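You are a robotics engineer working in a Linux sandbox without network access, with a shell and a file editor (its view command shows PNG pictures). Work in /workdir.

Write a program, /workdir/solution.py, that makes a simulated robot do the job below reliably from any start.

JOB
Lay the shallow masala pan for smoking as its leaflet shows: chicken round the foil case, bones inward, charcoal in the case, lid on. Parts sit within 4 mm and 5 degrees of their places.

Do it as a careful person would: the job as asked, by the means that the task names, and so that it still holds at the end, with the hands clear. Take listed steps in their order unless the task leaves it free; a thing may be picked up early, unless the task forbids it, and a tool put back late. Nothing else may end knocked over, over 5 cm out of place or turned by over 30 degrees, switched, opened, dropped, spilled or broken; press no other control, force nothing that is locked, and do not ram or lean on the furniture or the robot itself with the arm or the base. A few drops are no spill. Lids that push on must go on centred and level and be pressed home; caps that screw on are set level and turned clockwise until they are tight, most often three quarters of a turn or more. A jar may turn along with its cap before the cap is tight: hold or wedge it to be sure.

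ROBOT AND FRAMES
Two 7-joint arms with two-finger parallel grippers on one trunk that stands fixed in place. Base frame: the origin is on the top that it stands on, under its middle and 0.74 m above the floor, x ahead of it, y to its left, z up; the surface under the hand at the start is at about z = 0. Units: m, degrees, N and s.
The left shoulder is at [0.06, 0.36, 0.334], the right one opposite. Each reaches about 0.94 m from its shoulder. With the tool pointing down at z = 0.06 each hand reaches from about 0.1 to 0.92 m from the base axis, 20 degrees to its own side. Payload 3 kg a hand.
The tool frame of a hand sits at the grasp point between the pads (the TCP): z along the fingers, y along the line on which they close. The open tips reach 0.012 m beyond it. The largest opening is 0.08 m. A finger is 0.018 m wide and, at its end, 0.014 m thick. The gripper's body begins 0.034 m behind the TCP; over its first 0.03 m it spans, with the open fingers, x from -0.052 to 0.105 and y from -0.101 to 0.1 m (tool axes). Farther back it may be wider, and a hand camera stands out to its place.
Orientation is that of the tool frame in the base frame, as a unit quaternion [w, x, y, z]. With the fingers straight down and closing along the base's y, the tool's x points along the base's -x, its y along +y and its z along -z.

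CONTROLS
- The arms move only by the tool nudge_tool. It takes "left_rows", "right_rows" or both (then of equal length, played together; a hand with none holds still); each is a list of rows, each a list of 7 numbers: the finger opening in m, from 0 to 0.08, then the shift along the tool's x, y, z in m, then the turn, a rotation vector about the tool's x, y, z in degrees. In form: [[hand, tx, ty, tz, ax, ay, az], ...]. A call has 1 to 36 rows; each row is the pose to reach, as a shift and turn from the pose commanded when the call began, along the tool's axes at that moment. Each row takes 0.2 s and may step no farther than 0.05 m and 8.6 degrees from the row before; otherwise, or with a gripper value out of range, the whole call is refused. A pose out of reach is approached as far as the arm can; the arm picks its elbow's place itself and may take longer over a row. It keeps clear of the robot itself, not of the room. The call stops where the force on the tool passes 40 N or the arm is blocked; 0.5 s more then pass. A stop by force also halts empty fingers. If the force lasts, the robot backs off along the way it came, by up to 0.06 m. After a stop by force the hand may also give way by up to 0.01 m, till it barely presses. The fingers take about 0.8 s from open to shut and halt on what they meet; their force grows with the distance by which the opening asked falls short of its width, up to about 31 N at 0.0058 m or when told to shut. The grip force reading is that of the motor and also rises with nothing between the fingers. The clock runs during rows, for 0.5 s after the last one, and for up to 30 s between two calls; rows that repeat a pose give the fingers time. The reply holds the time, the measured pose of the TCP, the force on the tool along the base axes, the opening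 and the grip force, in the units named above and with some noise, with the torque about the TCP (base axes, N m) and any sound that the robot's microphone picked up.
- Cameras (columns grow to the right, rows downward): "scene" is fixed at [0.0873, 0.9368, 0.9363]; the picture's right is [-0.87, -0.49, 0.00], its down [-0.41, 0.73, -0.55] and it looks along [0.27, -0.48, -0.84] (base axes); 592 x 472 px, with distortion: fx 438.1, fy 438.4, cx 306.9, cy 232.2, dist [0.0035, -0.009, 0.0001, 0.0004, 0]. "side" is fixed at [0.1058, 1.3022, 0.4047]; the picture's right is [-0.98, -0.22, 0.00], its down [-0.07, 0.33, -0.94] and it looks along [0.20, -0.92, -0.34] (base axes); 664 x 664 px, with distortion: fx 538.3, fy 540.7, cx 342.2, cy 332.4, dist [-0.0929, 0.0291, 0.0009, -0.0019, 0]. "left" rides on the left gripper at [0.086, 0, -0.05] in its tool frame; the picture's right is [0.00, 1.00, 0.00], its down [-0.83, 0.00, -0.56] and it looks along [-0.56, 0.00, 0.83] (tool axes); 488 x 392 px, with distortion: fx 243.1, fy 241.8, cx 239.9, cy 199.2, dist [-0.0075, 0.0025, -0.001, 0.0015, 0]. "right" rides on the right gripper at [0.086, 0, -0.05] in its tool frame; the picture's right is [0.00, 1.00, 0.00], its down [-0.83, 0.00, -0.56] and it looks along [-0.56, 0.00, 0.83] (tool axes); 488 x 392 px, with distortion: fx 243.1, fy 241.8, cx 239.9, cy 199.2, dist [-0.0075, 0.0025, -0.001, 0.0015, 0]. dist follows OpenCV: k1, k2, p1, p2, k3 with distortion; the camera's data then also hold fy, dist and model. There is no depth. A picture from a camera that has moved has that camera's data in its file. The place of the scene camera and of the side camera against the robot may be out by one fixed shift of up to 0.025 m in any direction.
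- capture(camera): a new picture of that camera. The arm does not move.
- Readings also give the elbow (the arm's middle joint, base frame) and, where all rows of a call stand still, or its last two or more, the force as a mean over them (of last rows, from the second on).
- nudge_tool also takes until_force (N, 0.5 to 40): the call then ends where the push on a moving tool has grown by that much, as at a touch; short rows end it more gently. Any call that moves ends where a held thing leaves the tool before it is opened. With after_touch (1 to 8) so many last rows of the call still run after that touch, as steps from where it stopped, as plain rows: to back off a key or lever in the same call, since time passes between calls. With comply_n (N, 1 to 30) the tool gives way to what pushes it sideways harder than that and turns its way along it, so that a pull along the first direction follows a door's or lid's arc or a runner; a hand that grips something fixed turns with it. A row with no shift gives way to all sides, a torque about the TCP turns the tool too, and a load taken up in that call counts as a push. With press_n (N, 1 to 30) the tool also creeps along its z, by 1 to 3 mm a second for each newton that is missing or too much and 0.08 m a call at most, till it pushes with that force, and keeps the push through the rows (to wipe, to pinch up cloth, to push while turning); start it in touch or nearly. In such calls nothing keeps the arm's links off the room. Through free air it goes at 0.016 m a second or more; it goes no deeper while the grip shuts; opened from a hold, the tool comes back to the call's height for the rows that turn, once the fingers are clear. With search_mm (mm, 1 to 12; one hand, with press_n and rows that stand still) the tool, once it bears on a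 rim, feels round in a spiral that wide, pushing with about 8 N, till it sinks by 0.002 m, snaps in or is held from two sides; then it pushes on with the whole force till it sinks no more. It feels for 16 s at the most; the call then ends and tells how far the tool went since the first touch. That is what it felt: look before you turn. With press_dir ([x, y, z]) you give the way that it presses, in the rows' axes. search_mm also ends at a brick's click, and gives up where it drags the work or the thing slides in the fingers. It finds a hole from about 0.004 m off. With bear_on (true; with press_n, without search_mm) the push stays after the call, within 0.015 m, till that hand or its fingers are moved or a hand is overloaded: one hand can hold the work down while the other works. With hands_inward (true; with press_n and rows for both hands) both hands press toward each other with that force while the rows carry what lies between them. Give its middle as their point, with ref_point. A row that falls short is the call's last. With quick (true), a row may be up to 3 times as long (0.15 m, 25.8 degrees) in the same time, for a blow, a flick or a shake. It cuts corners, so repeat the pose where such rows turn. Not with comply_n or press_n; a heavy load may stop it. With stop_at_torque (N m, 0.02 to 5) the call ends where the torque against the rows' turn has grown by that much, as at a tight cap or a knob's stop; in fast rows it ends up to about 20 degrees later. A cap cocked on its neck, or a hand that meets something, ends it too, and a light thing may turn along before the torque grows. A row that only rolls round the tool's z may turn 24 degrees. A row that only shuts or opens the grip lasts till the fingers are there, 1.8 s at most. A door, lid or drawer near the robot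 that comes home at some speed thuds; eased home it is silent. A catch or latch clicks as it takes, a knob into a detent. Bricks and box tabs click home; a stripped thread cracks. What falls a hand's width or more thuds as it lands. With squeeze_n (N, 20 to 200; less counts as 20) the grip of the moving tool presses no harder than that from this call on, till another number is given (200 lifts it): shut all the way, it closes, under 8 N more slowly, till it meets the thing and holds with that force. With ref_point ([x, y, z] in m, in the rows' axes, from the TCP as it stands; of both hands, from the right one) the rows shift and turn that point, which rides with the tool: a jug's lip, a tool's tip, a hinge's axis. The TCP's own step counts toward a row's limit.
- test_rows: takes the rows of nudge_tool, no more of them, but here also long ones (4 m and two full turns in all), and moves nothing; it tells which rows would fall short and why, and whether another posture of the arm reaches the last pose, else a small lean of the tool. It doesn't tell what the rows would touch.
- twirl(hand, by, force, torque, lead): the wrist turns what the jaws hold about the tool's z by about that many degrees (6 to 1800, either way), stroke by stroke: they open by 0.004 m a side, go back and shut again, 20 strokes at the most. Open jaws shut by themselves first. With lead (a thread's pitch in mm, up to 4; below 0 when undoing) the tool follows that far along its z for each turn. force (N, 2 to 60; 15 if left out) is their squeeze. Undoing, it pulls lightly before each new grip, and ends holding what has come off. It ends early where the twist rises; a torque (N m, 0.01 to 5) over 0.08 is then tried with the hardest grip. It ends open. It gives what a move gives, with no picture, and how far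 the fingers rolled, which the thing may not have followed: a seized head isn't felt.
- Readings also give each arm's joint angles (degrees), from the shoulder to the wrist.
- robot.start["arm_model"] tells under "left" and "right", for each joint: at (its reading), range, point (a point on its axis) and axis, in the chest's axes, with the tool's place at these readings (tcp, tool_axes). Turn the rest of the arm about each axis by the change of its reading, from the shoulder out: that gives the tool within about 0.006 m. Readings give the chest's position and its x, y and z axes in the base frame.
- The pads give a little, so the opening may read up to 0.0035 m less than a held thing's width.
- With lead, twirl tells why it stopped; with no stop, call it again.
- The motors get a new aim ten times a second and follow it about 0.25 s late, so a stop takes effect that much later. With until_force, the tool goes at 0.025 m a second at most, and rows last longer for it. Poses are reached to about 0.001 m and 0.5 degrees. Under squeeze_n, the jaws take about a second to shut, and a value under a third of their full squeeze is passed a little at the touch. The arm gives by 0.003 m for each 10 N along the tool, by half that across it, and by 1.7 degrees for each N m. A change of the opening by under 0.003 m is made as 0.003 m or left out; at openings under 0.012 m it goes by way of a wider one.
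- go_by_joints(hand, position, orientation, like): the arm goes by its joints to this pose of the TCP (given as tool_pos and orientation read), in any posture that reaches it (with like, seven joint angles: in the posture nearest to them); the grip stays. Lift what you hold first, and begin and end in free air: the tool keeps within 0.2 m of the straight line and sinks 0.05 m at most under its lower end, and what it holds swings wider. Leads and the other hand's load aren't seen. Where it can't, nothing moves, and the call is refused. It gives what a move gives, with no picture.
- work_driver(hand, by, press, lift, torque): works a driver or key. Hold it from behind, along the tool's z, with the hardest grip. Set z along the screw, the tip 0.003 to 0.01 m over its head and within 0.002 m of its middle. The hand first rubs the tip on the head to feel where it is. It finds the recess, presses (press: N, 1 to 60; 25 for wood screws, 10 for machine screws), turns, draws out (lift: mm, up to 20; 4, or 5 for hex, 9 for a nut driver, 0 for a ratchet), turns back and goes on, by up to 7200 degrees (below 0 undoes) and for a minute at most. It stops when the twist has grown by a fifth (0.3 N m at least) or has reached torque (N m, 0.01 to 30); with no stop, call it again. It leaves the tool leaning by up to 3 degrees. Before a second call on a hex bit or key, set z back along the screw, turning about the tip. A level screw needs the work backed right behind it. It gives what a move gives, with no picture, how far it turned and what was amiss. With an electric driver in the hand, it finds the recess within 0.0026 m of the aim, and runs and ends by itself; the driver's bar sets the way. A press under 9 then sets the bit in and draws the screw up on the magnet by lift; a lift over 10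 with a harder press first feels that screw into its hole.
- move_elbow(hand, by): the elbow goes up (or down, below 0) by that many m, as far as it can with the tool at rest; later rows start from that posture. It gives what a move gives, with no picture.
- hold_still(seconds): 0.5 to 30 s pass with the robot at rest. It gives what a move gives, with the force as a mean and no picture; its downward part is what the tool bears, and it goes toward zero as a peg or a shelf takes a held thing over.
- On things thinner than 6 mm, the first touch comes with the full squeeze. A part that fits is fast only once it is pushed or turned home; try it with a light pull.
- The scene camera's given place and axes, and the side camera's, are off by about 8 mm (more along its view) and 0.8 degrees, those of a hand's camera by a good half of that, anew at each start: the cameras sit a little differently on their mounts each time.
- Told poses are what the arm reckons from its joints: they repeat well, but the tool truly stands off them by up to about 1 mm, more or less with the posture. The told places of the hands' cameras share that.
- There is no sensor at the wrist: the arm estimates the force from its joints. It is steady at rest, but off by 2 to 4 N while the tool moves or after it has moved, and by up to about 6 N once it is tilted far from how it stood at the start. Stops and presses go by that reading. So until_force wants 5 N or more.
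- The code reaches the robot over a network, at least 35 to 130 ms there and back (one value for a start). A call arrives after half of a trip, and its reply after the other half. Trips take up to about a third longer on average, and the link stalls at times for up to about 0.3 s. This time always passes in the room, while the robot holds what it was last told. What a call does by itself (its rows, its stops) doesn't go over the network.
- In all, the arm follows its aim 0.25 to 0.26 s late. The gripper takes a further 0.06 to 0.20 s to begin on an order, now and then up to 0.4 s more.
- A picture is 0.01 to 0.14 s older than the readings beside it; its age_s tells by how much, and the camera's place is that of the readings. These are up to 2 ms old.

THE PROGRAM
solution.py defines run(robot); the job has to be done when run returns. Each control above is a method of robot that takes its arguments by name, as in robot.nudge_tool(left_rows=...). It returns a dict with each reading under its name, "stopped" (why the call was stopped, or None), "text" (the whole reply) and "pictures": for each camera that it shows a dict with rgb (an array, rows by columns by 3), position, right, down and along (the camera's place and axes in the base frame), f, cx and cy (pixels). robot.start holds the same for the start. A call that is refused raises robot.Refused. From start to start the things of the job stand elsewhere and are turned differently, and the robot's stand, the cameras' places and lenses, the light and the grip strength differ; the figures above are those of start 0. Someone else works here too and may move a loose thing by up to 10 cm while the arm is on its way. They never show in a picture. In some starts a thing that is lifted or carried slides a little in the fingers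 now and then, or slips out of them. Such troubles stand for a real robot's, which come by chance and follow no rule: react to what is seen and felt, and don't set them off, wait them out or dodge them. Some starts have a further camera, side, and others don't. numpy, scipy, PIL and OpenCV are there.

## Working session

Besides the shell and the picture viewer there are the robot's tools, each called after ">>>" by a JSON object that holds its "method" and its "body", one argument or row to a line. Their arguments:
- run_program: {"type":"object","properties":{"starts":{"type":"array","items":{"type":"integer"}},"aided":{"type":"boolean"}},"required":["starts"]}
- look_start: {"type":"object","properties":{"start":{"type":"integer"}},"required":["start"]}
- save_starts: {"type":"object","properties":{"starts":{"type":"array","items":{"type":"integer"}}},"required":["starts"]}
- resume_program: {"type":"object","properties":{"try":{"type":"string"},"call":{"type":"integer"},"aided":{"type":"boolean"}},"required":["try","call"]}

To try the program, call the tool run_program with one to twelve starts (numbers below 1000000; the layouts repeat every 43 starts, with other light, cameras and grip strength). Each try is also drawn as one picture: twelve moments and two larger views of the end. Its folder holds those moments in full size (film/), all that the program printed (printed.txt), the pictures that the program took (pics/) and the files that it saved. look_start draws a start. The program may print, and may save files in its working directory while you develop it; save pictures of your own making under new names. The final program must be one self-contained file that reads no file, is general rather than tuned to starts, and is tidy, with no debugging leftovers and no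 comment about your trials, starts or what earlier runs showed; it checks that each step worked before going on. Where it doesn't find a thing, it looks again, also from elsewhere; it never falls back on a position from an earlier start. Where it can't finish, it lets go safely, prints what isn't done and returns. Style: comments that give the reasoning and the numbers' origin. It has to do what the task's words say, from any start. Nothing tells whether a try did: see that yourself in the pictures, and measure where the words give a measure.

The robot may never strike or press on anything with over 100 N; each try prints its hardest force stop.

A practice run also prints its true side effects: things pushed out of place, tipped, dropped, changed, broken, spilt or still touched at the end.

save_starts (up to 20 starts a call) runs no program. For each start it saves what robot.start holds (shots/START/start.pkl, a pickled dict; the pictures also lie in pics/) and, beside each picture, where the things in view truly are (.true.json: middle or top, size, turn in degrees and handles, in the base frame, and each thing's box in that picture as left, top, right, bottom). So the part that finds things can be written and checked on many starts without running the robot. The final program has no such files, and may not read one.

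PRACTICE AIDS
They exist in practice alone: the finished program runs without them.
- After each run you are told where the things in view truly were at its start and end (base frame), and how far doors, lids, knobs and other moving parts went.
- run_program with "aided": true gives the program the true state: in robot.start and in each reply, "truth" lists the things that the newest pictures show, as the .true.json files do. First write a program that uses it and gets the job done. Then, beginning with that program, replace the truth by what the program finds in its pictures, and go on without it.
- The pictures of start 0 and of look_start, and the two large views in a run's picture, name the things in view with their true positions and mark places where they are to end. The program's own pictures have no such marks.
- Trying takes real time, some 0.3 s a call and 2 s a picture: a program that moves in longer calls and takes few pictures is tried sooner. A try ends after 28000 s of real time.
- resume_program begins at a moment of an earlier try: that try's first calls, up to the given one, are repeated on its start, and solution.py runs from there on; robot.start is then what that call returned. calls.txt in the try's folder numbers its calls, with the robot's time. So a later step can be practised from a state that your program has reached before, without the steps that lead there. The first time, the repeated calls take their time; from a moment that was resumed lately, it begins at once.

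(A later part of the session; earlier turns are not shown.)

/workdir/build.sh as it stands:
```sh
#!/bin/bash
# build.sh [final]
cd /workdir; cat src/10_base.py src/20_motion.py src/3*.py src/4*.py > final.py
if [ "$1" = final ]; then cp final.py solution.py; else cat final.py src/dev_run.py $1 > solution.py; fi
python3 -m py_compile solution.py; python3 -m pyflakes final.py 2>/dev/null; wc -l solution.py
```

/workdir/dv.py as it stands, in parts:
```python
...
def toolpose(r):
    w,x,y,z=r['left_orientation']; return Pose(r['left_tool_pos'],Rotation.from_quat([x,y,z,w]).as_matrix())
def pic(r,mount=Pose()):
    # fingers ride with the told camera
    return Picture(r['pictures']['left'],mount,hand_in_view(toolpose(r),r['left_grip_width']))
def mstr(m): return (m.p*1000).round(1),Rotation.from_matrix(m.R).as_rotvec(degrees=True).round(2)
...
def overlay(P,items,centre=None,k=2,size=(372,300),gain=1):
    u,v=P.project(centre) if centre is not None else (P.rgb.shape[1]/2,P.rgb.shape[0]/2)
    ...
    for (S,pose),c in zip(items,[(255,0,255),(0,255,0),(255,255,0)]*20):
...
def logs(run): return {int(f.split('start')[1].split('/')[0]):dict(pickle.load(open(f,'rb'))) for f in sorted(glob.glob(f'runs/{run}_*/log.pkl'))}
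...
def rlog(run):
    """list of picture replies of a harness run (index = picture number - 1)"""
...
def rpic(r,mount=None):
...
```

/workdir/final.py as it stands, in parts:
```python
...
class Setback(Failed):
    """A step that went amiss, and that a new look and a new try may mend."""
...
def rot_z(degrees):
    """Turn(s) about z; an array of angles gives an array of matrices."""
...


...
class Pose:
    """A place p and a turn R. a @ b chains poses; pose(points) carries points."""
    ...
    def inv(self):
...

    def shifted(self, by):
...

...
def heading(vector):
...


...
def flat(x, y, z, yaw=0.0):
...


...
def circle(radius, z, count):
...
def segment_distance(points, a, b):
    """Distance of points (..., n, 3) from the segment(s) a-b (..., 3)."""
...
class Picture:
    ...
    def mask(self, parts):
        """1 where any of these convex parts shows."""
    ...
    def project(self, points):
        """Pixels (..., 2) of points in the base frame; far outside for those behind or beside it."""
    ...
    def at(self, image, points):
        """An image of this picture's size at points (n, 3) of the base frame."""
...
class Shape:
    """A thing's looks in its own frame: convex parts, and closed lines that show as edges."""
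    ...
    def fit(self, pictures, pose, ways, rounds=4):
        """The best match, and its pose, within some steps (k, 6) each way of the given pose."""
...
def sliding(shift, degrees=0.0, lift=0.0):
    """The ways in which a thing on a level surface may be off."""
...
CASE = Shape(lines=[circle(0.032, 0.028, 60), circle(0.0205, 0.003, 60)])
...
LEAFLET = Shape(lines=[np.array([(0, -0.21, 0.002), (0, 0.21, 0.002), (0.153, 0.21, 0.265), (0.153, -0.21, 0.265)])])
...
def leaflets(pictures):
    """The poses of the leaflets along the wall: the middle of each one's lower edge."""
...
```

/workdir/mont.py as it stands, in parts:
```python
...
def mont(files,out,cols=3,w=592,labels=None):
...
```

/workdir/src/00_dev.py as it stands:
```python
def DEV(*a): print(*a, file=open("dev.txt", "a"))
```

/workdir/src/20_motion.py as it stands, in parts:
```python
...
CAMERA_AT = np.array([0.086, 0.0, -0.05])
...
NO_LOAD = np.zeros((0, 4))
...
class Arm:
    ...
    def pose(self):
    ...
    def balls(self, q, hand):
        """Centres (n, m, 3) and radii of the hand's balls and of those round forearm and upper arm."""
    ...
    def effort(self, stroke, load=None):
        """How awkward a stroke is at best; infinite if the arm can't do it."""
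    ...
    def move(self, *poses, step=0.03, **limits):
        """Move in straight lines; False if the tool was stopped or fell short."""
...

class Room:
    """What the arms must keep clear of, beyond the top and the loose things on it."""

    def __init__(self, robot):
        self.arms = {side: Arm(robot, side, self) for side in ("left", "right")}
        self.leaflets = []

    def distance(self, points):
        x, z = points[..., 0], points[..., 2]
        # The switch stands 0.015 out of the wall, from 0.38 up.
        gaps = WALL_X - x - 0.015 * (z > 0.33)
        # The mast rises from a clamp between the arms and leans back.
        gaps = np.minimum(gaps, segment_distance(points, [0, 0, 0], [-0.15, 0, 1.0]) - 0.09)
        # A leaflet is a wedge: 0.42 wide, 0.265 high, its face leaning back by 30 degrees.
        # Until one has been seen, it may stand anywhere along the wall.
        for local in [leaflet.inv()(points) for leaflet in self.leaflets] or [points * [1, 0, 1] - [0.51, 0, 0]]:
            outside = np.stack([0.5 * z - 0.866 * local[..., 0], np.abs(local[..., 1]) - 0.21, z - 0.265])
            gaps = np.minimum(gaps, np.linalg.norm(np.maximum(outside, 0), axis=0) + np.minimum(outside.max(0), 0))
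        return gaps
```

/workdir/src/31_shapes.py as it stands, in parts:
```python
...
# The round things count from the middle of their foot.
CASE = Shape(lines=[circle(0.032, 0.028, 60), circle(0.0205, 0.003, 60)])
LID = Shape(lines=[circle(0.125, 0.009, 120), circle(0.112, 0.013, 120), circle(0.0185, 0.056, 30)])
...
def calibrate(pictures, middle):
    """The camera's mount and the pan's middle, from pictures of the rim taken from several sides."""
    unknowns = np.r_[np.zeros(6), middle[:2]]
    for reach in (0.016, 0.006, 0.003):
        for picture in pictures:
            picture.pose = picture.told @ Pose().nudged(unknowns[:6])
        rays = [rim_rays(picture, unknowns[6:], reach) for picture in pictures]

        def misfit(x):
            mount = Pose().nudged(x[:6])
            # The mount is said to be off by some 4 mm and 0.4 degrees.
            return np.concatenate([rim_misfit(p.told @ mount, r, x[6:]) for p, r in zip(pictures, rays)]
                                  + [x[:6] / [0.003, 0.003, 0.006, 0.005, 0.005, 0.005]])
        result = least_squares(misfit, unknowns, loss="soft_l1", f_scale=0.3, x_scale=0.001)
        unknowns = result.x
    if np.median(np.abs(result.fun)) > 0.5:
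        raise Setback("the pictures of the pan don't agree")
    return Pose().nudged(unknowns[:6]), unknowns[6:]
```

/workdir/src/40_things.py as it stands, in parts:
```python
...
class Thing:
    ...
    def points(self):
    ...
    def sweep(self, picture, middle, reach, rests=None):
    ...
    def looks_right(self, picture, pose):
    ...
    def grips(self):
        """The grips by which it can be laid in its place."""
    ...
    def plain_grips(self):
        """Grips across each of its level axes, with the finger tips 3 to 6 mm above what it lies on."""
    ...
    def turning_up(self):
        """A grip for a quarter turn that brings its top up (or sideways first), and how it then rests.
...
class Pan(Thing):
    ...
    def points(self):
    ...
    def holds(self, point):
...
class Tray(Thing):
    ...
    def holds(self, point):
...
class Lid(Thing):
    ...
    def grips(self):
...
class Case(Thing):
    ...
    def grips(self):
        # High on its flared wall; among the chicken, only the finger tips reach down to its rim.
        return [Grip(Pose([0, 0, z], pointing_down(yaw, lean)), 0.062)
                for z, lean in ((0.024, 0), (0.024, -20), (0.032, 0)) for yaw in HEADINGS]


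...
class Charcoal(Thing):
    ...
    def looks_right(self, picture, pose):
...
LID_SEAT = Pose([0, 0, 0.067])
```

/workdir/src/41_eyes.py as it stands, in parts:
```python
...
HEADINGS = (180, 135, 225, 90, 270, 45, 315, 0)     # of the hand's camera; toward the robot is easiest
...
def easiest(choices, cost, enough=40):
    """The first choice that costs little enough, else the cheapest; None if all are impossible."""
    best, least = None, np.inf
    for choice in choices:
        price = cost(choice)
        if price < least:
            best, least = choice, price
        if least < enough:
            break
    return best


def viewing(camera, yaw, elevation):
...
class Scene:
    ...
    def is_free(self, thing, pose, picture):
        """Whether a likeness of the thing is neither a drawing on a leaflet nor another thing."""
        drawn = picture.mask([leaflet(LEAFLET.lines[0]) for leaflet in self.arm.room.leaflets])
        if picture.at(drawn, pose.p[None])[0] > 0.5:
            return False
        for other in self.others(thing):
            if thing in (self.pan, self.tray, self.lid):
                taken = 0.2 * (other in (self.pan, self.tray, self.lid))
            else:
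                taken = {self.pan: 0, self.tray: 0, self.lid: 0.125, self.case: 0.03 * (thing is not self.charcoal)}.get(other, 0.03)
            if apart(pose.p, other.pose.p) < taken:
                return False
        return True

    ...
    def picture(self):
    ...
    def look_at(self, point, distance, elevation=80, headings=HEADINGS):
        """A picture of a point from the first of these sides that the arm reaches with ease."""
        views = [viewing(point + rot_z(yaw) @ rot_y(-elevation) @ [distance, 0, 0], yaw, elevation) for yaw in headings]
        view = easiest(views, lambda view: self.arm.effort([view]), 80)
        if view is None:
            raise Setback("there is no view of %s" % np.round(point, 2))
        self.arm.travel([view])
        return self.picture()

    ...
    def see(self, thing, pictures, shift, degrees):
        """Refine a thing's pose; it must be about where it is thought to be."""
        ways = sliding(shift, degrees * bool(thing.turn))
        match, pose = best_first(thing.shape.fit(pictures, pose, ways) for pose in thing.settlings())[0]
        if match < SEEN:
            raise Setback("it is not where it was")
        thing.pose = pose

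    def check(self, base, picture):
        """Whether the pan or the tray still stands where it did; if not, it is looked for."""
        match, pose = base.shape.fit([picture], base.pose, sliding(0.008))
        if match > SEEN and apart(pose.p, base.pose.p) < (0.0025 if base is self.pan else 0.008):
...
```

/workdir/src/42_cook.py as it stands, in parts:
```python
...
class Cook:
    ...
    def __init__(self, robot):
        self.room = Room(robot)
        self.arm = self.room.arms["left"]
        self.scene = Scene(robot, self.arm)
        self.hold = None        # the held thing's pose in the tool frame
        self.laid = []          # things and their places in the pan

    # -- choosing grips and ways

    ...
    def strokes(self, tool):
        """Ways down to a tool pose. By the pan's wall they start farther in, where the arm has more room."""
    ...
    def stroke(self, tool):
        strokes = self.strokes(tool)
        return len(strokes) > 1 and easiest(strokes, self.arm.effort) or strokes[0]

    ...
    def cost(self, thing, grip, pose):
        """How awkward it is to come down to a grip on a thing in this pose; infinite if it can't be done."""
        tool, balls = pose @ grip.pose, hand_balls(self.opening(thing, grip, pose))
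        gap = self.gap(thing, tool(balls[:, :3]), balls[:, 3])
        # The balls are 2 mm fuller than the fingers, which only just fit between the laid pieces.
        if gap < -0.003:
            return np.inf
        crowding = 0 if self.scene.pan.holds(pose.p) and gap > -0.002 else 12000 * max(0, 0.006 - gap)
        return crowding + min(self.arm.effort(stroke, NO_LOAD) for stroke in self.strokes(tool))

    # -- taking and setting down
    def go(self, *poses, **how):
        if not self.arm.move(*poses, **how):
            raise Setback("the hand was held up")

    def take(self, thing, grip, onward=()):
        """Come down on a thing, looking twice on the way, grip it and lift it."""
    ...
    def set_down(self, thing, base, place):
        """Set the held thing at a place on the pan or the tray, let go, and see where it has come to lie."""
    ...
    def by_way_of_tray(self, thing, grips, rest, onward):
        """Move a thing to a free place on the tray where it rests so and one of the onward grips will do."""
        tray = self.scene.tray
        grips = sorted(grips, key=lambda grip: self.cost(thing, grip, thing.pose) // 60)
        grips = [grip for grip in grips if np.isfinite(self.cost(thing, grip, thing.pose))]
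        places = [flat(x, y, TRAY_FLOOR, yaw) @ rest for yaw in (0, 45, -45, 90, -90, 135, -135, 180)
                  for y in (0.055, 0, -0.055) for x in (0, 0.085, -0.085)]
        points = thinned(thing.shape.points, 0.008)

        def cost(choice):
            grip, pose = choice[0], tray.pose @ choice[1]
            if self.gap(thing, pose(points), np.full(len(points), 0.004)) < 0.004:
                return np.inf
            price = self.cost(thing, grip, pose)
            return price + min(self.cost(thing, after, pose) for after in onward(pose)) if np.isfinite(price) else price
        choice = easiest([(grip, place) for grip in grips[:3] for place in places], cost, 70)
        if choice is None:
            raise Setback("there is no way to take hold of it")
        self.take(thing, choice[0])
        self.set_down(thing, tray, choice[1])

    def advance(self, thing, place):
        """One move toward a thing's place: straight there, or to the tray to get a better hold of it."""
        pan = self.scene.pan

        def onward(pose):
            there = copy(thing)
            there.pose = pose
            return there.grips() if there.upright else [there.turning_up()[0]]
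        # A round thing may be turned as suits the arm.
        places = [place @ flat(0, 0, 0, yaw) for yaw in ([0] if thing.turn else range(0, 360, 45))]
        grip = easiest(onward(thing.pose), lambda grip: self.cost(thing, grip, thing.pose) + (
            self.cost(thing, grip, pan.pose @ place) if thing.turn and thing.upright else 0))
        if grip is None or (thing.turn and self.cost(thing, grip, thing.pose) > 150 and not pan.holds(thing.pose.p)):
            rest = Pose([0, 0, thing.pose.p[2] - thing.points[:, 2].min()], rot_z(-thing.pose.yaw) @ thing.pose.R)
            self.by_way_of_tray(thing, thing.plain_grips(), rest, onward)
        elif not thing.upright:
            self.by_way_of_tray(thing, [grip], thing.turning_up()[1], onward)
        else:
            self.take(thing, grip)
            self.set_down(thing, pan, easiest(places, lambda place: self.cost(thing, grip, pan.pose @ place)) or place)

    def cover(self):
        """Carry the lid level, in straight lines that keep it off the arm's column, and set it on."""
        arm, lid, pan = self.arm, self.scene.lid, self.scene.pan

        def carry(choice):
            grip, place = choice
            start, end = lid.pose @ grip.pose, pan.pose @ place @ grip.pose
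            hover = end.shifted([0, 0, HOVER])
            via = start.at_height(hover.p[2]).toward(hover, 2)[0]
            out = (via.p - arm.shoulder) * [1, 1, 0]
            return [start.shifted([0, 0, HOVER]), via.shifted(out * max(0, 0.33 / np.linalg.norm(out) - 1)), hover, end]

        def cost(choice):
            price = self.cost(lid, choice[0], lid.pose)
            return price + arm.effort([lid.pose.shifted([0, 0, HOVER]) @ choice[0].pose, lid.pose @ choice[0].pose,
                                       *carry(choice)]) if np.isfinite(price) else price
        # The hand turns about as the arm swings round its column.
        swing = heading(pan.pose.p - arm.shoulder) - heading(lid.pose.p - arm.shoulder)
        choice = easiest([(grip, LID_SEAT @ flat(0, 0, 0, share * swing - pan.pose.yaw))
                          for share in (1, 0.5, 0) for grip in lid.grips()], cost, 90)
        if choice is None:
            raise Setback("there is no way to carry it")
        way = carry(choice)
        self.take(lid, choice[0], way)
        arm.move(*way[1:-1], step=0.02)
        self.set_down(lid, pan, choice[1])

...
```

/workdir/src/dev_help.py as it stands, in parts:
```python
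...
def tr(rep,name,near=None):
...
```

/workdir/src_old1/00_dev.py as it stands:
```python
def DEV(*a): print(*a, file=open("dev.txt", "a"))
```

View /workdir/v/a.png

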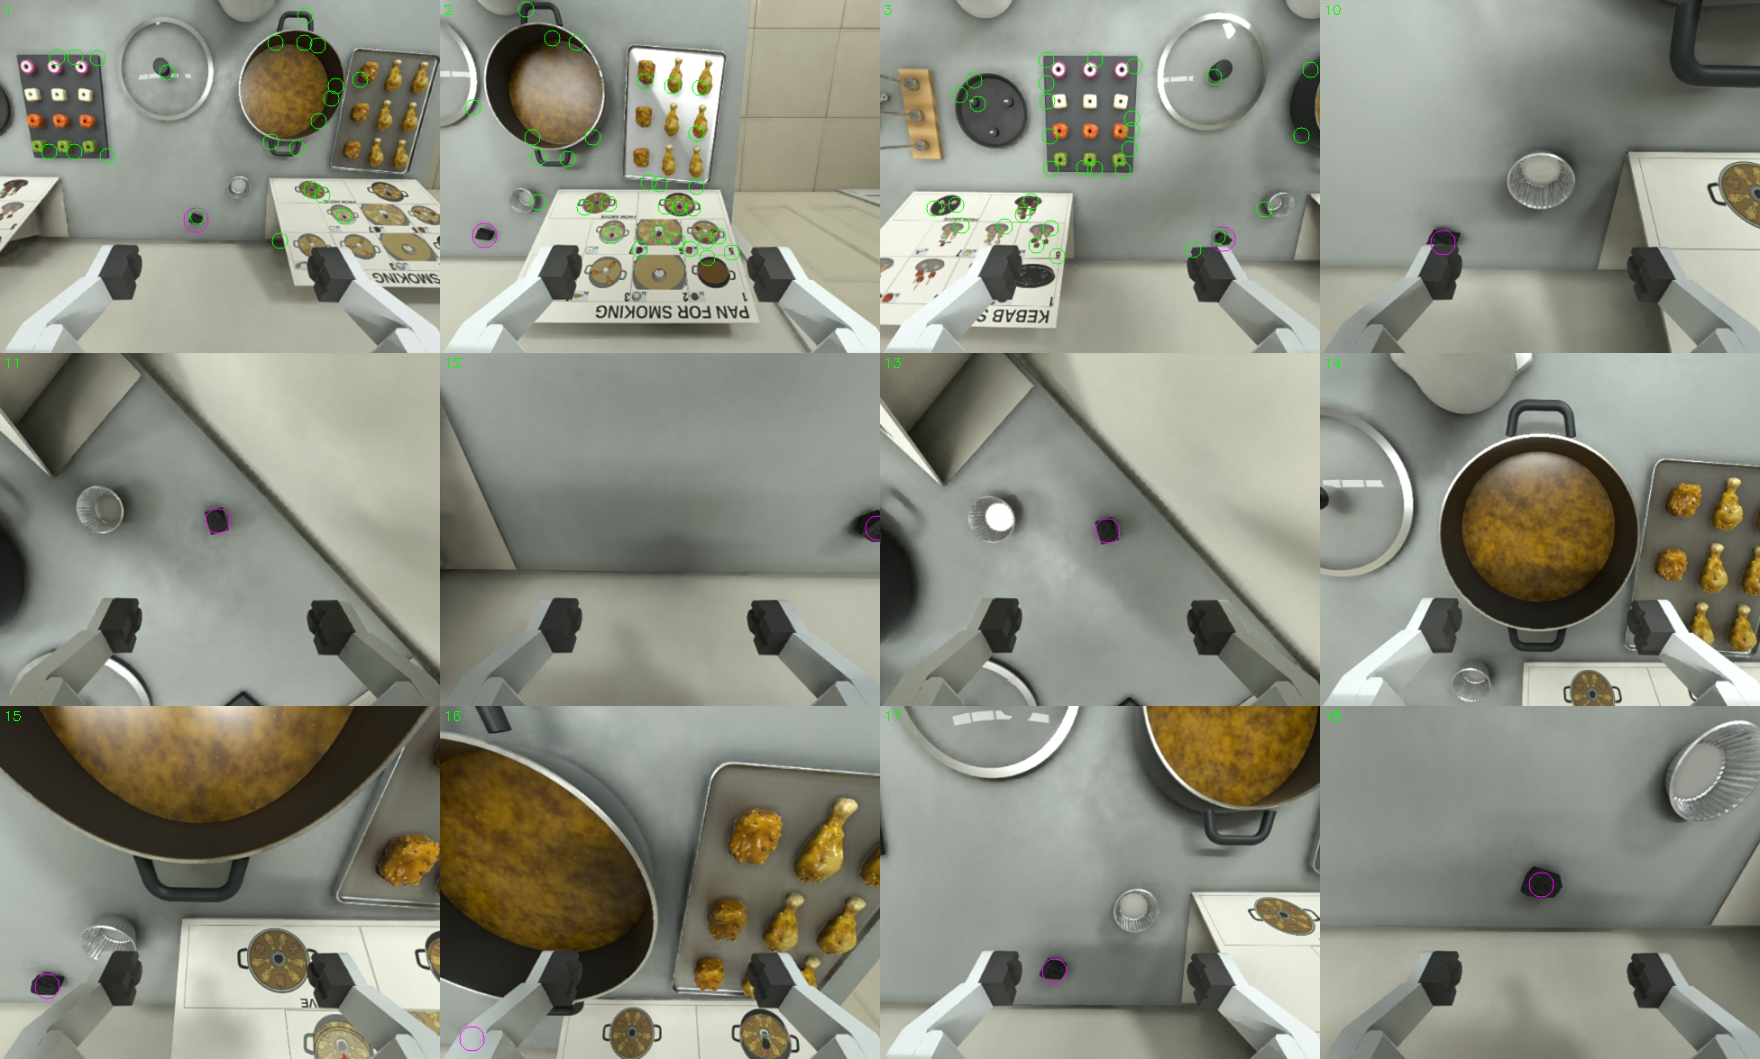

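```bash
cd /workdir && grep SURVEYED runs/027*/dev.txt | cut -c150-; cat > e20.py <<'E'
from dv import *
L=rlog('027')
mount=Pose(*L[10]['mount'])
ov=[rpic(L[k],mount) for k in (1,2,3)]
lf=leaflets(ov); print([(l.p.round(3),round(l.yaw,1)) for l in lf])
c=Charcoal()
for k in (11,13,17,18):
    P=rpic(L[k],mount)
    drawn = P.mask([leaflet(LEAFLET.lines[0]) for leaflet in lf])
    print(k,drawn.mean(), P.at(drawn,np.array([[0.659,0.229,0.012]])))
    for m,p in c.sweep(P,np.array([0.649,0.214,0]),0.2)[:3]: print('  ',round(m,2),p.p.round(3),round(p.yaw),c.looks_right(P,p))
E
python3 e20.py
```

```text
aflets [array([ 0.53, -0.38,  0.  ]), array([0.53, 0.65, 0.  ])]
[(array([ 0.534, -0.38 ,  0.   ]), -0.1), (array([0.529, 0.648, 0.   ]), 0.1)]
11 0.30344597 [1.]
   1.99 [0.658 0.23  0.012] 151 True
   1.0 [0.661 0.008 0.012] -33 True
   0.74 [0.565 0.348 0.017] -8 False
13 0.32893002 [1.]
   1.97 [0.658 0.23  0.012] 151 True
   1.11 [0.566 0.356 0.012] -112 False
   0.67 [0.663 0.041 0.017] -136 True
17 0.09722106 [0.]
   2.06 [0.656 0.228 0.012] 152 True
   0.94 [0.712 0.021 0.017] -55 False
   0.75 [0.548 0.351 0.012] 32 False
18 0.0 [0.]
   2.06 [0.657 0.228 0.012] 151 True
   0.69 [0.574 0.378 0.017] -67 False
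   0.66 [0.557 0.346 0.012] -116 False
```

```bash
cd /workdir && cat > e20.py <<'E'
from dv import *
L=rlog('027')
ims=[]
for k in (20,21,22,24,25,26):
    P=rpic(L[k]); t=tr(L[k],'case'); T=flat(*t['centre'][:2],t['foot_top_z'][0]); print(k,L[k]['tag'],t)
    m,F=CASE.fit([P],T,sliding(0.004))
    d=np.linalg.norm(P.pose.p-T.p)
    ims.append(overlay(P,[(CASE,F)],T.p+[0,0,0.018],k=d*22,size=(560,480)))
mont(ims,'v/a.png',3,560,labels=[20,21,22,24,25,26])
E
python3 e20.py | cut -c1-250
```

```text
20 take {'name': 'pleated foil case', 'centre': [0.556, 0.354, 0.015], 'size': [0.064, 0.064, 0.029], 'yaw': 68.0, 'tilt': 0, 'foot_top_z': [0.0, 0.029]}
21 take {'name': 'pleated foil case', 'centre': [0.556, 0.354, 0.015], 'size': [0.064, 0.064, 0.029], 'yaw': 68.0, 'tilt': 0, 'foot_top_z': [0.0, 0.029]}
22 take {'name': 'pleated foil case', 'centre': [0.556, 0.354, 0.015], 'size': [0.064, 0.064, 0.029], 'yaw': 68.0, 'tilt': 0, 'foot_top_z': [0.0, 0.029]}
24 set_down {'name': 'pleated foil case', 'centre': [0.301, 0.467, 0.023], 'size': [0.064, 0.064, 0.029], 'yaw': 63.0, 'tilt': 0, 'foot_top_z': [0.008, 0.037]}
25 set_down {'name': 'pleated foil case', 'centre': [0.301, 0.467, 0.023], 'size': [0.064, 0.064, 0.029], 'yaw': 63.0, 'tilt': 0, 'foot_top_z': [0.008, 0.037]}
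26 take {'name': 'pleated foil case', 'centre': [0.301, 0.467, 0.023], 'size': [0.064, 0.064, 0.029], 'yaw': 63.0, 'tilt': 0, 'foot_top_z': [0.008, 0.037]}
```

View /workdir/v/a.png

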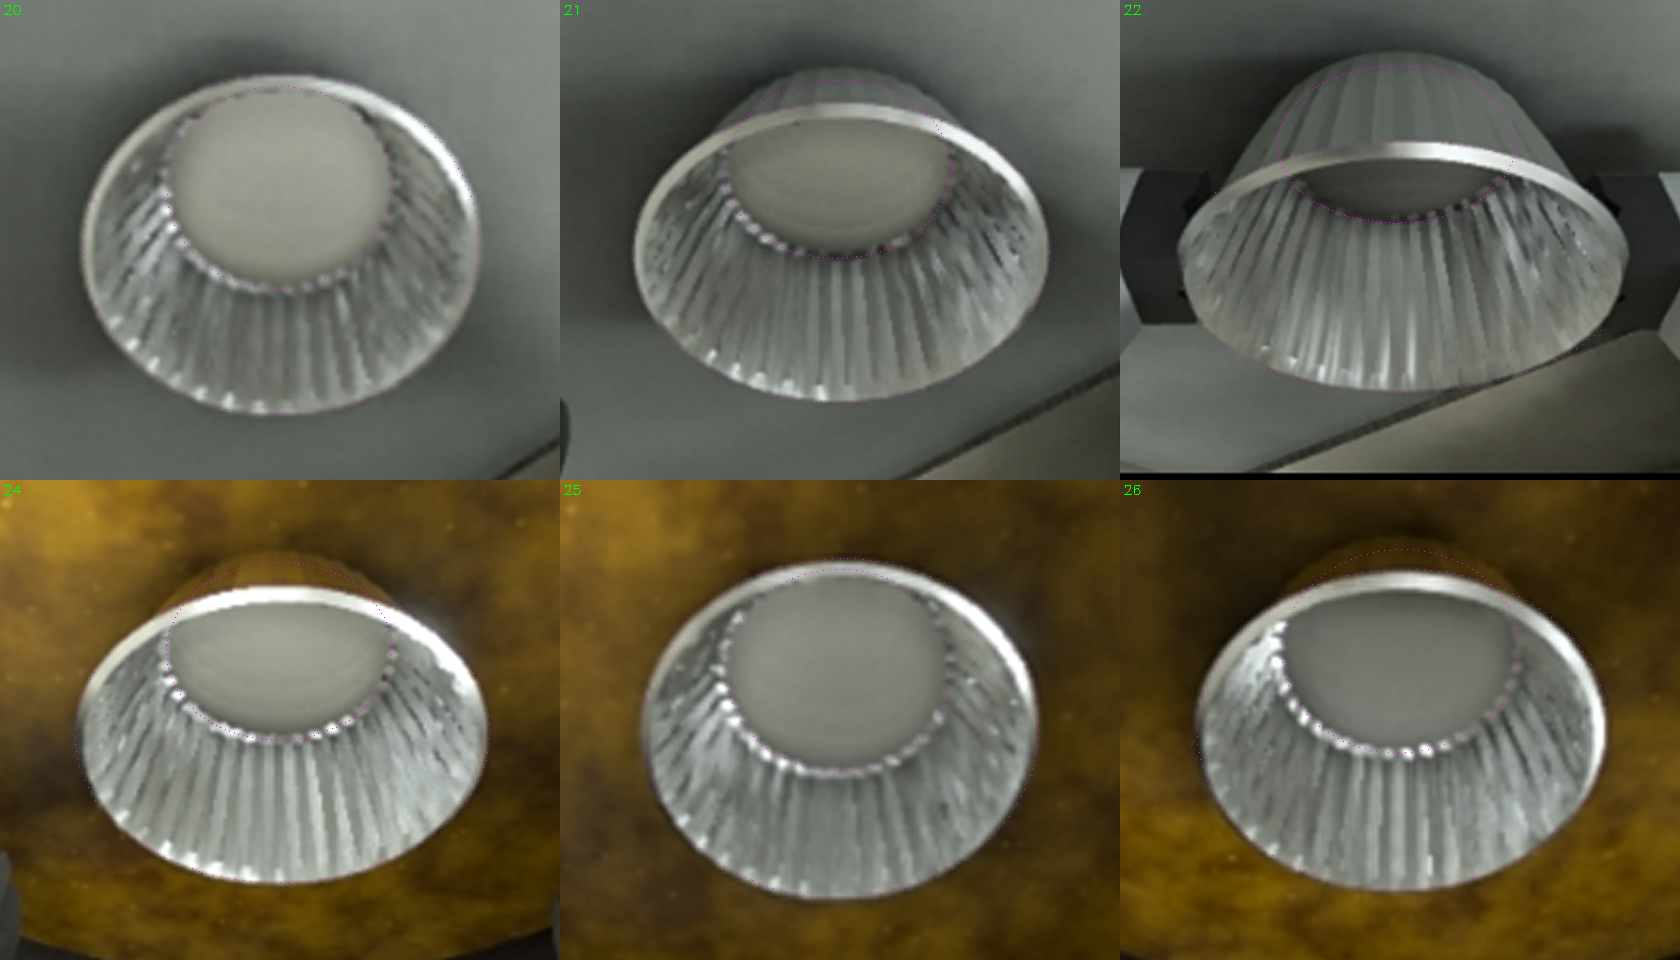

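```bash
cd /workdir && cat > e21.py <<'E'
from dv import *
L=rlog('027'); data=[]
for k in (10,20,21,22,24,25,26,27):
    data.append((L[k]['tag'],rpic(L[k]),tr(L[k],'case')))
M=pickle.load(open('mounts026.pkl','rb'))
for s,D in logs('026').items():
    for tag,r in D.items():
        t=tr(r,'case')
        if t and 'case' in tag: 
            m=M[s]; m=m if isinstance(m,Pose) else Pose(*m)
            data.append((tag,pic(r,m),t))
print(len(data),set(d[0] for d in data))
def band(r,a,b,fl=(0.0205,0.003)): return Shape([np.vstack([circle(r,a,48),circle(r,b,48)])],[circle(*fl,60)] if fl else [])
for name,S in [('old',CASE),('band',band(0.032,0.027,0.029)),('b317',band(0.0317,0.027,0.029)),('b315',band(0.0315,0.027,0.029)),('nofloor',band(0.0317,0.027,0.029,None)),('b317 26.5',band(0.0317,0.0265,0.029))]:
    E=[]
    for tag,P,t in data:
        T=flat(*t['centre'][:2],t['foot_top_z'][0]); m,F=S.fit([P],T,sliding(0.004))
        v=P.pose.p-T.p; el=np.degrees(np.arctan2(v[2]-0.028,np.hypot(*v[:2]))); e=rot_z(-heading(v))@(F.p-T.p)*1000
        E.append([el,np.linalg.norm(v),m,e[0],e[1]])
    E=np.array(E)
    print(name,' | '.join('el<%d n%d m%.2f e%.1f±%.1f %.1f±%.1f'%(hi,len(G),G[:,2].mean(),G[:,3].mean(),G[:,3].std(),G[:,4].mean(),G[:,4].std()) for lo,hi in((0,38),(38,52),(52,68),(68,90)) for G in [E[(E[:,0]>lo)&(E[:,0]<hi)]] if len(G)))
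E
python3 e21.py | cut -c1-250
```

```text
24 {'case', 'case far', 'take', 'set_down', 'survey/find/confirm'}
old el<38 n2 m0.84 e2.0±0.9 0.2±0.0 | el<52 n3 m1.09 e1.4±0.5 0.0±0.1 | el<68 n3 m1.35 e1.3±0.4 0.2±0.2 | el<90 n16 m1.22 e0.2±1.3 -0.1±0.7
band el<38 n2 m0.83 e3.3±2.7 0.4±0.2 | el<52 n3 m1.04 e1.9±1.6 0.0±0.0 | el<68 n3 m1.39 e1.3±0.4 0.2±0.2 | el<90 n16 m1.25 e0.2±1.2 -0.0±0.6
b317 el<38 n2 m0.86 e3.4±2.6 0.2±0.0 | el<52 n3 m1.06 e2.0±1.4 -0.0±0.1 | el<68 n3 m1.35 e1.5±0.3 0.3±0.2 | el<90 n16 m1.22 e-0.3±1.1 -0.4±0.5
b315 el<38 n2 m0.87 e3.4±2.5 0.2±0.0 | el<52 n3 m1.05 e1.7±0.7 -0.1±0.2 | el<68 n3 m1.28 e1.5±0.3 0.3±0.2 | el<90 n16 m1.25 e-0.4±1.0 -0.4±0.6
nofloor el<38 n2 m1.39 e1.5±0.6 0.3±0.0 | el<52 n3 m1.77 e1.4±0.7 0.2±0.1 | el<68 n3 m1.88 e1.4±0.4 0.3±0.2 | el<90 n16 m1.22 e0.8±1.4 -1.0±0.6
b317 26.5 el<38 n2 m0.84 e3.2±2.8 0.2±0.0 | el<52 n3 m1.05 e1.8±1.5 -0.1±0.2 | el<68 n3 m1.35 e1.3±0.3 0.2±0.2 | el<90 n16 m1.22 e-0.3±1.1 -0.4±0.5
```

```bash
cd /workdir && cat > e20.py <<'E'
from dv import *
L=rlog('027')
ims=[]
for k in (11,1,21):
  for side in (-1,1):
    P=rpic(L[k]); T=toolpose(L[k]); w=L[k]['left_grip_width']
    im=overlay(P,[],T([0,side*(w/2+0.012),-0.004]),k=5,size=(560,520),gain=1.3)
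    ims.append(im)
mont(ims[::2]+ims[1::2],'v/a.png',3,560,labels=[11,1,21]*2)
print([L[k]['left_grip_width'] for k in (11,1,21)])
E
python3 e20.py | cut -c1-250
```

```text
[0.0799, 0.0799, 0.0759]
```

View /workdir/v/a.png

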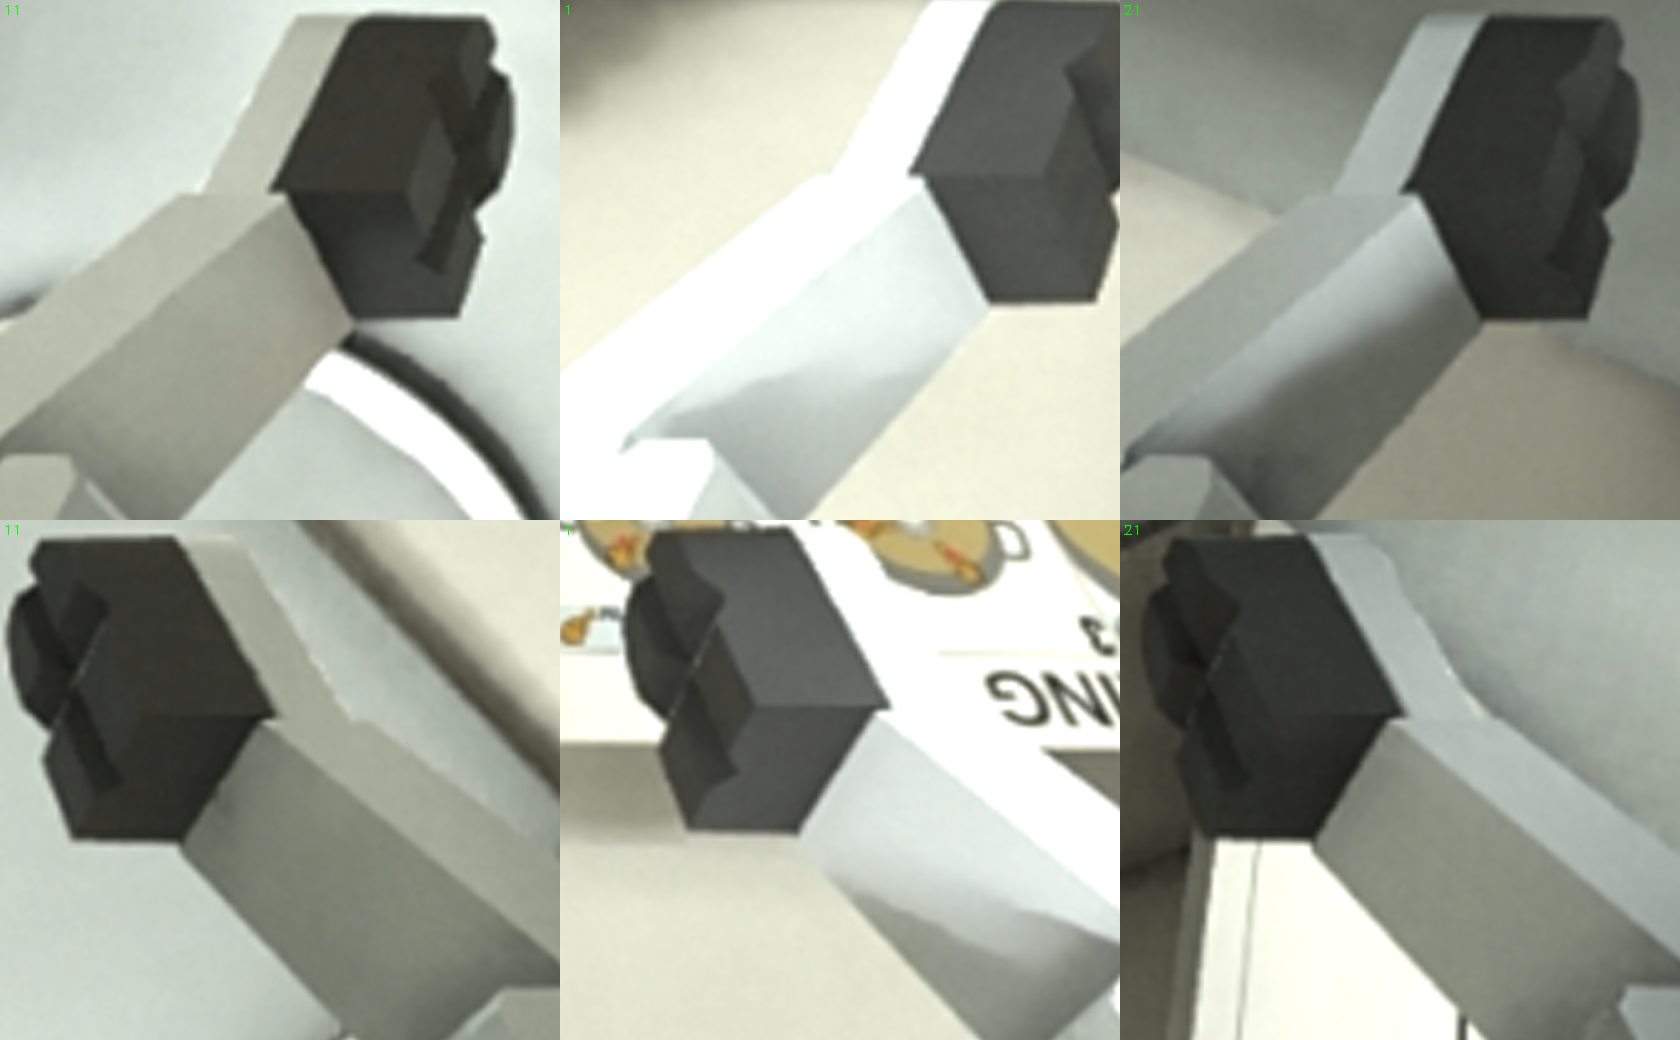

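```bash
cd /workdir && cat > e22.py <<'E'
from dv import *
def pad_pixels(pictures, guess):
    brightest = np.max([picture.rgb.mean(2) for picture in pictures], 0)
    out=[]
    for u, v in guess.round().astype(int):
        window = brightest[v - 55:v + 55, u - 55:u + 55]
        dark = window < (np.percentile(window, 3) + np.median(window)) / 2
        labels = ndimage.label(dark)[0]
        blob = labels == np.bincount(labels[dark]).argmax()
        out.append(np.r_[np.array(ndimage.center_of_mass(blob))[::-1] + [u - 55, v - 55], blob.sum()])
    return np.array(out)
PADS=np.array([[0,-0.0445,0],[0,0.0445,0]])
if __name__=='__main__':
  M=pickle.load(open('mounts026.pkl','rb')); sets={}
  for s,D in logs('026').items():
    m=M[s]; m=m if isinstance(m,Pose) else Pose(*m)
    rs=[r for tag,r in D.items() if r['left_grip_width']>0.079][:7]
    if s==172: print(list(D))
    sets[s]=([pic(r,m) for r in rs],toolpose(rs[0]),m)
  L=rlog('027'); m=Pose(*L[10]['mount']); sets[11]=([rpic(L[k],m) for k in range(1,8)],toolpose(L[1]),m)
  for s,(Ps,T,m) in sets.items():
    g=Ps[0].project(T(PADS)); px=pad_pixels(Ps,g)
    print(s,len(Ps),mstr(m),((px[:,:2]-g)*0.1/243*1000).round(2).ravel(),px[:,2])
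E
python3 e22.py | cut -c1-350
```

```text
['overview', 'calib 180', 'calib 90', 'calib -90', 'tray', 'coal a', 'coal b', 'case far', 'case', 'lid']Traceback (most recent call last):
  File "/workdir/e22.py", line 16, in <module>
    m=M[s]; m=m if isinstance(m,Pose) else Pose(*m)
      ~^^^
KeyError: 201
```

```bash
cd /workdir && sed -i 's/    m=M\[s\]; m=m if isinstance(m,Pose) else Pose(\*m)/    if s not in M: continue\n    m=M[s]; m=m if isinstance(m,Pose) else Pose(*m)/' e22.py && python3 e22.py | cut -c1-350
```

```text
['overview', 'calib 180', 'calib 90', 'calib -90', 'tray', 'coal a', 'coal b', 'case far', 'case', 'lid']
172 7 (array([ 1.7,  2.9, -8.9]), array([-0.06, -0.04,  0.06])) [ 0.3  -3.1  -1.17 -3.35] [1840. 1851.]
176 7 (array([-4.5, -2.1,  5.8]), array([ 0.05,  0.25, -0.06])) [ 1.4  -4.53 -1.64 -4.17] [2626. 2845.]
179 7 (array([3.8, 2.8, 3.3]), array([-0.11, -0.27,  0.29])) [ 1.24 -3.92 -1.49 -3.96] [2592. 2485.]
187 7 (array([ 3.1,  1.7, 14.5]), array([-0.79,  0.13, -0.06])) [ 1.6  -5.71 -1.73 -5.55] [3546. 3374.]
189 7 (array([ 0.2, -1.5,  0.5]), array([-0.4 , -0.19, -0.  ])) [ 1.97 -4.22 -0.78 -4.11] [2342. 2376.]
205 7 (array([-2.3,  3.2, -3.4]), array([ 0.08, -0.05, -0.58])) [ 0.65 -3.35 -1.45 -3.16] [2066. 2150.]
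208 7 (array([ 2.5,  4.9, 15.6]), array([-0.17, -0.25,  0.18])) [ 1.88 -4.64 -1.58 -4.52] [3599. 3600.]
212 7 (array([-1.4, -0.8,  6. ]), array([-0.31,  0.21,  0.14])) [ 1.32 -4.41 -1.14 -4.08] [2694. 2774.]
11 7 (array([-4.3, -0.2, -1.2]), array([-0.31, -0.09, -0.24])) [ 0.73 -3.77 -1.43 -4.81] [2156. 2024.]
```

```bash
cd /workdir && cat >> e22.py <<'E'
  obs={s:pad_pixels(Ps,Ps[0].project(T(PADS)))[:,:2] for s,(Ps,T,m) in sets.items()}
  def res(x): return np.array([(obs[s]-Ps[0].project(T([[x[0],-x[1],x[2]],x]))).ravel()*0.1/243*1000 for s,(Ps,T,m) in sets.items()])
  r=least_squares(lambda x:res(x).ravel(),[0,0.0445,0],x_scale=1e-3); print(r.x.round(4)); print(res(r.x).round(2)); print(res(r.x).std(0))
  print([ (s,(np.linalg.norm(T.inv()(Ps[0].told.p)-CAMERA_AT)*1000).round(2)) for s,(Ps,T,m) in sets.items()])
E
python3 e22.py | tail -12| cut -c1-350
```

```text
[-0.001   0.0455  0.0045]
[[-0.6   0.22 -0.38 -0.01]
 [ 0.29 -0.04 -0.01  0.31]
 [-0.19  0.09 -0.41  0.08]
 [-0.41 -0.72 -0.17 -0.53]
 [ 0.82 -0.18  0.35 -0.04]
 [-0.27  0.26 -0.33  0.48]
 [-0.15  0.21  0.15  0.39]
 [ 0.03  0.03  0.3   0.35]
 [-0.15  0.08 -0.19 -0.92]]
[0.39537038 0.28420337 0.27448193 0.4404361 ]
[(172, np.float64(0.45)), (176, np.float64(0.51)), (179, np.float64(0.47)), (187, np.float64(0.63)), (189, np.float64(0.4)), (205, np.float64(0.43)), (208, np.float64(0.74)), (212, np.float64(0.5)), (11, np.float64(0.8))]
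```

```bash
cd /workdir && python3 - <<'E'
import re
def sub(f,a,b,n=1):
    s=open(f).read(); assert s.count(a)>=1,(f,a); open(f,'w').write(s.replace(a,b) if n==0 else s.replace(a,b,n))
sub('src/20_motion.py','''        gaps = np.minimum(gaps, segment_distance(points, [0, 0, 0], [-0.15, 0, 1.0]) - 0.09)
        # A leaflet is a wedge: 0.42 wide, 0.265 high, its face leaning back by 30 degrees.
        # Until one has been seen, it may stand anywhere along the wall.
        for local in [leaflet.inv()(points) for leaflet in self.leaflets] or [points * [1, 0, 1] - [0.51, 0, 0]]:
            outside = np.stack([0.5 * z - 0.866 * local[..., 0], np.abs(local[..., 1]) - 0.21, z - 0.265])
            gaps = np.minimum(gaps, np.linalg.norm(np.maximum(outside, 0), axis=0) + np.minimum(outside.max(0), 0))
        return gaps
''','''        gaps = np.minimum(gaps, segment_distance(points, [0, 0, 0], [-0.15, 0, 1.0]) - 0.09)
        # Until the leaflets have been seen, one may stand anywhere along the wall.
        seen = [leaflet.inv()(points) for leaflet in self.leaflets]
        return np.minimum.reduce([gaps, *map(leaflet_distance, seen or [points * [1, 0, 1] - [0.51, 0, 0]])])

    def hides(self, point, camera):
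        """Whether a leaflet stands between the two."""
        sight = np.linspace(camera, point, 100)
        return any(leaflet_distance(leaflet.inv()(sight)).min() < 0 for leaflet in self.leaflets)
''')
sub('src/20_motion.py','''class Room:''','''def leaflet_distance(points):
    """A leaflet is a wedge behind its lower edge: 0.42 wide, 0.265 high, leaning back by 30 degrees."""
    x, y, z = np.moveaxis(points, -1, 0)
    outside = np.stack([0.5 * z - 0.866 * x, np.abs(y) - 0.21, z - 0.265])
    return np.linalg.norm(np.maximum(outside, 0), axis=0) + np.minimum(outside.max(0), 0)


class Room:''')
sub('src/41_eyes.py','''        drawn = picture.mask([leaflet(LEAFLET.lines[0]) for leaflet in self.arm.room.leaflets])
        if picture.at(drawn, pose.p[None])[0] > 0.5:
            return False
''','''        if self.arm.room.hides(pose.p, picture.pose.p):
            return False
''')
sub('src/41_eyes.py','''    """The first choice that costs little enough, else the cheapest; None if all are impossible."""''','''    """The first choice that costs little enough, else the cheapest, and its cost; None if all are impossible."""''')
sub('src/41_eyes.py','''            break
    return best
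''','''            break
    return best, least
''')
sub('src/41_eyes.py','''view = easiest(views, lambda view: self.arm.effort([view]), 80)''','''view, _ = easiest(views, lambda view: self.arm.effort([view]), 80)''')
sub('src/41_eyes.py','''            raise Setback("it is not where it was")
        thing.pose = pose
''','''            raise Setback("it is not where it was")
        # Seen only from low down, a millimetre of error in height would pass for two along the view.
        sight = pictures[-1].pose.p - pose.p
        along = rot_z(heading(sight))[:, 0]
        thing.pose = pose.shifted(along * (along @ (thing.pose.p - pose.p)) * (sight[2] < 1.2 * along @ sight))
''')
sub('src/31_shapes.py','''CASE = Shape(lines=[circle(0.032, 0.028, 60), circle(0.0205, 0.003, 60)])''','''CASE = Shape(lines=[circle(0.032, 0.028, 60), circle(0.0205, 0.003, 60)])''')
sub('src/31_shapes.py','for reach in (0.016, 0.006, 0.003):','for reach in (0.02, 0.006, 0.003):')
sub('src/40_things.py','''for z, lean in ((0.024, 0), (0.024, -20), (0.032, 0)) for yaw in HEADINGS]''','''for z, lean in ((0.024, 0), (0.026, 20), (0.026, -20), (0.032, 0)) for yaw in HEADINGS]''')
f='src/42_cook.py'
sub(f,'''        return len(strokes) > 1 and easiest(strokes, self.arm.effort) or strokes[0]''','''        return len(strokes) > 1 and easiest(strokes, self.arm.effort)[0] or strokes[0]''')
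sub(f,'''        gap = self.gap(thing, tool(balls[:, :3]), balls[:, 3])
        # The balls are 2 mm fuller than the fingers, which only just fit between the laid pieces.
        if gap < -0.003:
            return np.inf
        crowding = 0 if self.scene.pan.holds(pose.p) and gap > -0.002 else 12000 * max(0, 0.006 - gap)
        return crowding + min(self.arm.effort(stroke, NO_LOAD) for stroke in self.strokes(tool))
''','''        # The fingers only just fit between the laid pieces: their balls are 2 mm too full, and they may brush.
        gap = self.gap(thing, tool(balls[:, :3]), balls[:, 3] - 0.005 * (balls[:, 2] > -0.03))
        if gap < 0.001:
            return np.inf
        tried = sum(distance < 0.01 and angle < 10 for distance, angle in map(tool.gap, self.blocked))
        return (12000 * max(0, 0.007 - gap) + 200 * tried
                + min(self.arm.effort(stroke, NO_LOAD) for stroke in self.strokes(tool)))
''')
sub(f,'''        self.laid = []          # things and their places in the pan
''','''        self.laid = []          # things and their places in the pan
        self.blocked = []       # tool poses on the way to which the hand was held up
''')
sub(f,'''        if not self.arm.move(*poses, **how):
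            raise''','''        if not self.arm.move(*poses, **how):
            self.blocked.append(poses[-1])
            raise''')
sub(f,'''        choice = easiest([(grip, place) for grip in grips[:3]''','''        choice, _ = easiest([(grip, place) for grip in grips[:3]''')
sub(f,'''        choice = easiest([(grip, LID_SEAT''','''        choice, _ = easiest([(grip, LID_SEAT''')
sub(f,'''                          for share in (1, 0.5, 0)''','''                             for share in (1, 0.5, 0)''')
s=open(f).read(); i=s.index('        # A round thing may be turned as suits the arm.'); j=s.index('    def cover(self)')
s=s[:i]+'''
        def arrival(grip):
            # A round thing may be turned as suits the arm.
            places = [place @ flat(0, 0, 0, yaw) for yaw in range(0, 360, 360 if thing.turn else 45)]
            return easiest(places, lambda place: self.cost(thing, grip, pan.pose @ place), 20)

        def cost(grip):
            price = self.cost(thing, grip, thing.pose)
            return price + arrival(grip)[1] if thing.upright and np.isfinite(price) else price
        grip, _ = easiest(onward(thing.pose), cost, 60)
        if grip is None or (self.cost(thing, grip, thing.pose) > 150 and not pan.holds(thing.pose.p)):
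            rest = Pose([0, 0, thing.pose.p[2] - thing.points[:, 2].min()], rot_z(-thing.pose.yaw) @ thing.pose.R)
            self.by_way_of_tray(thing, thing.plain_grips(), rest, onward)
        elif not thing.upright:
            self.by_way_of_tray(thing, [grip], thing.turning_up()[1], onward)
        else:
            self.take(thing, grip)
            self.set_down(thing, pan, arrival(grip)[0] or place)

'''+s[j:]
open(f,'w').write(s)
E
./build.sh
```

```text
1479 solution.py
```

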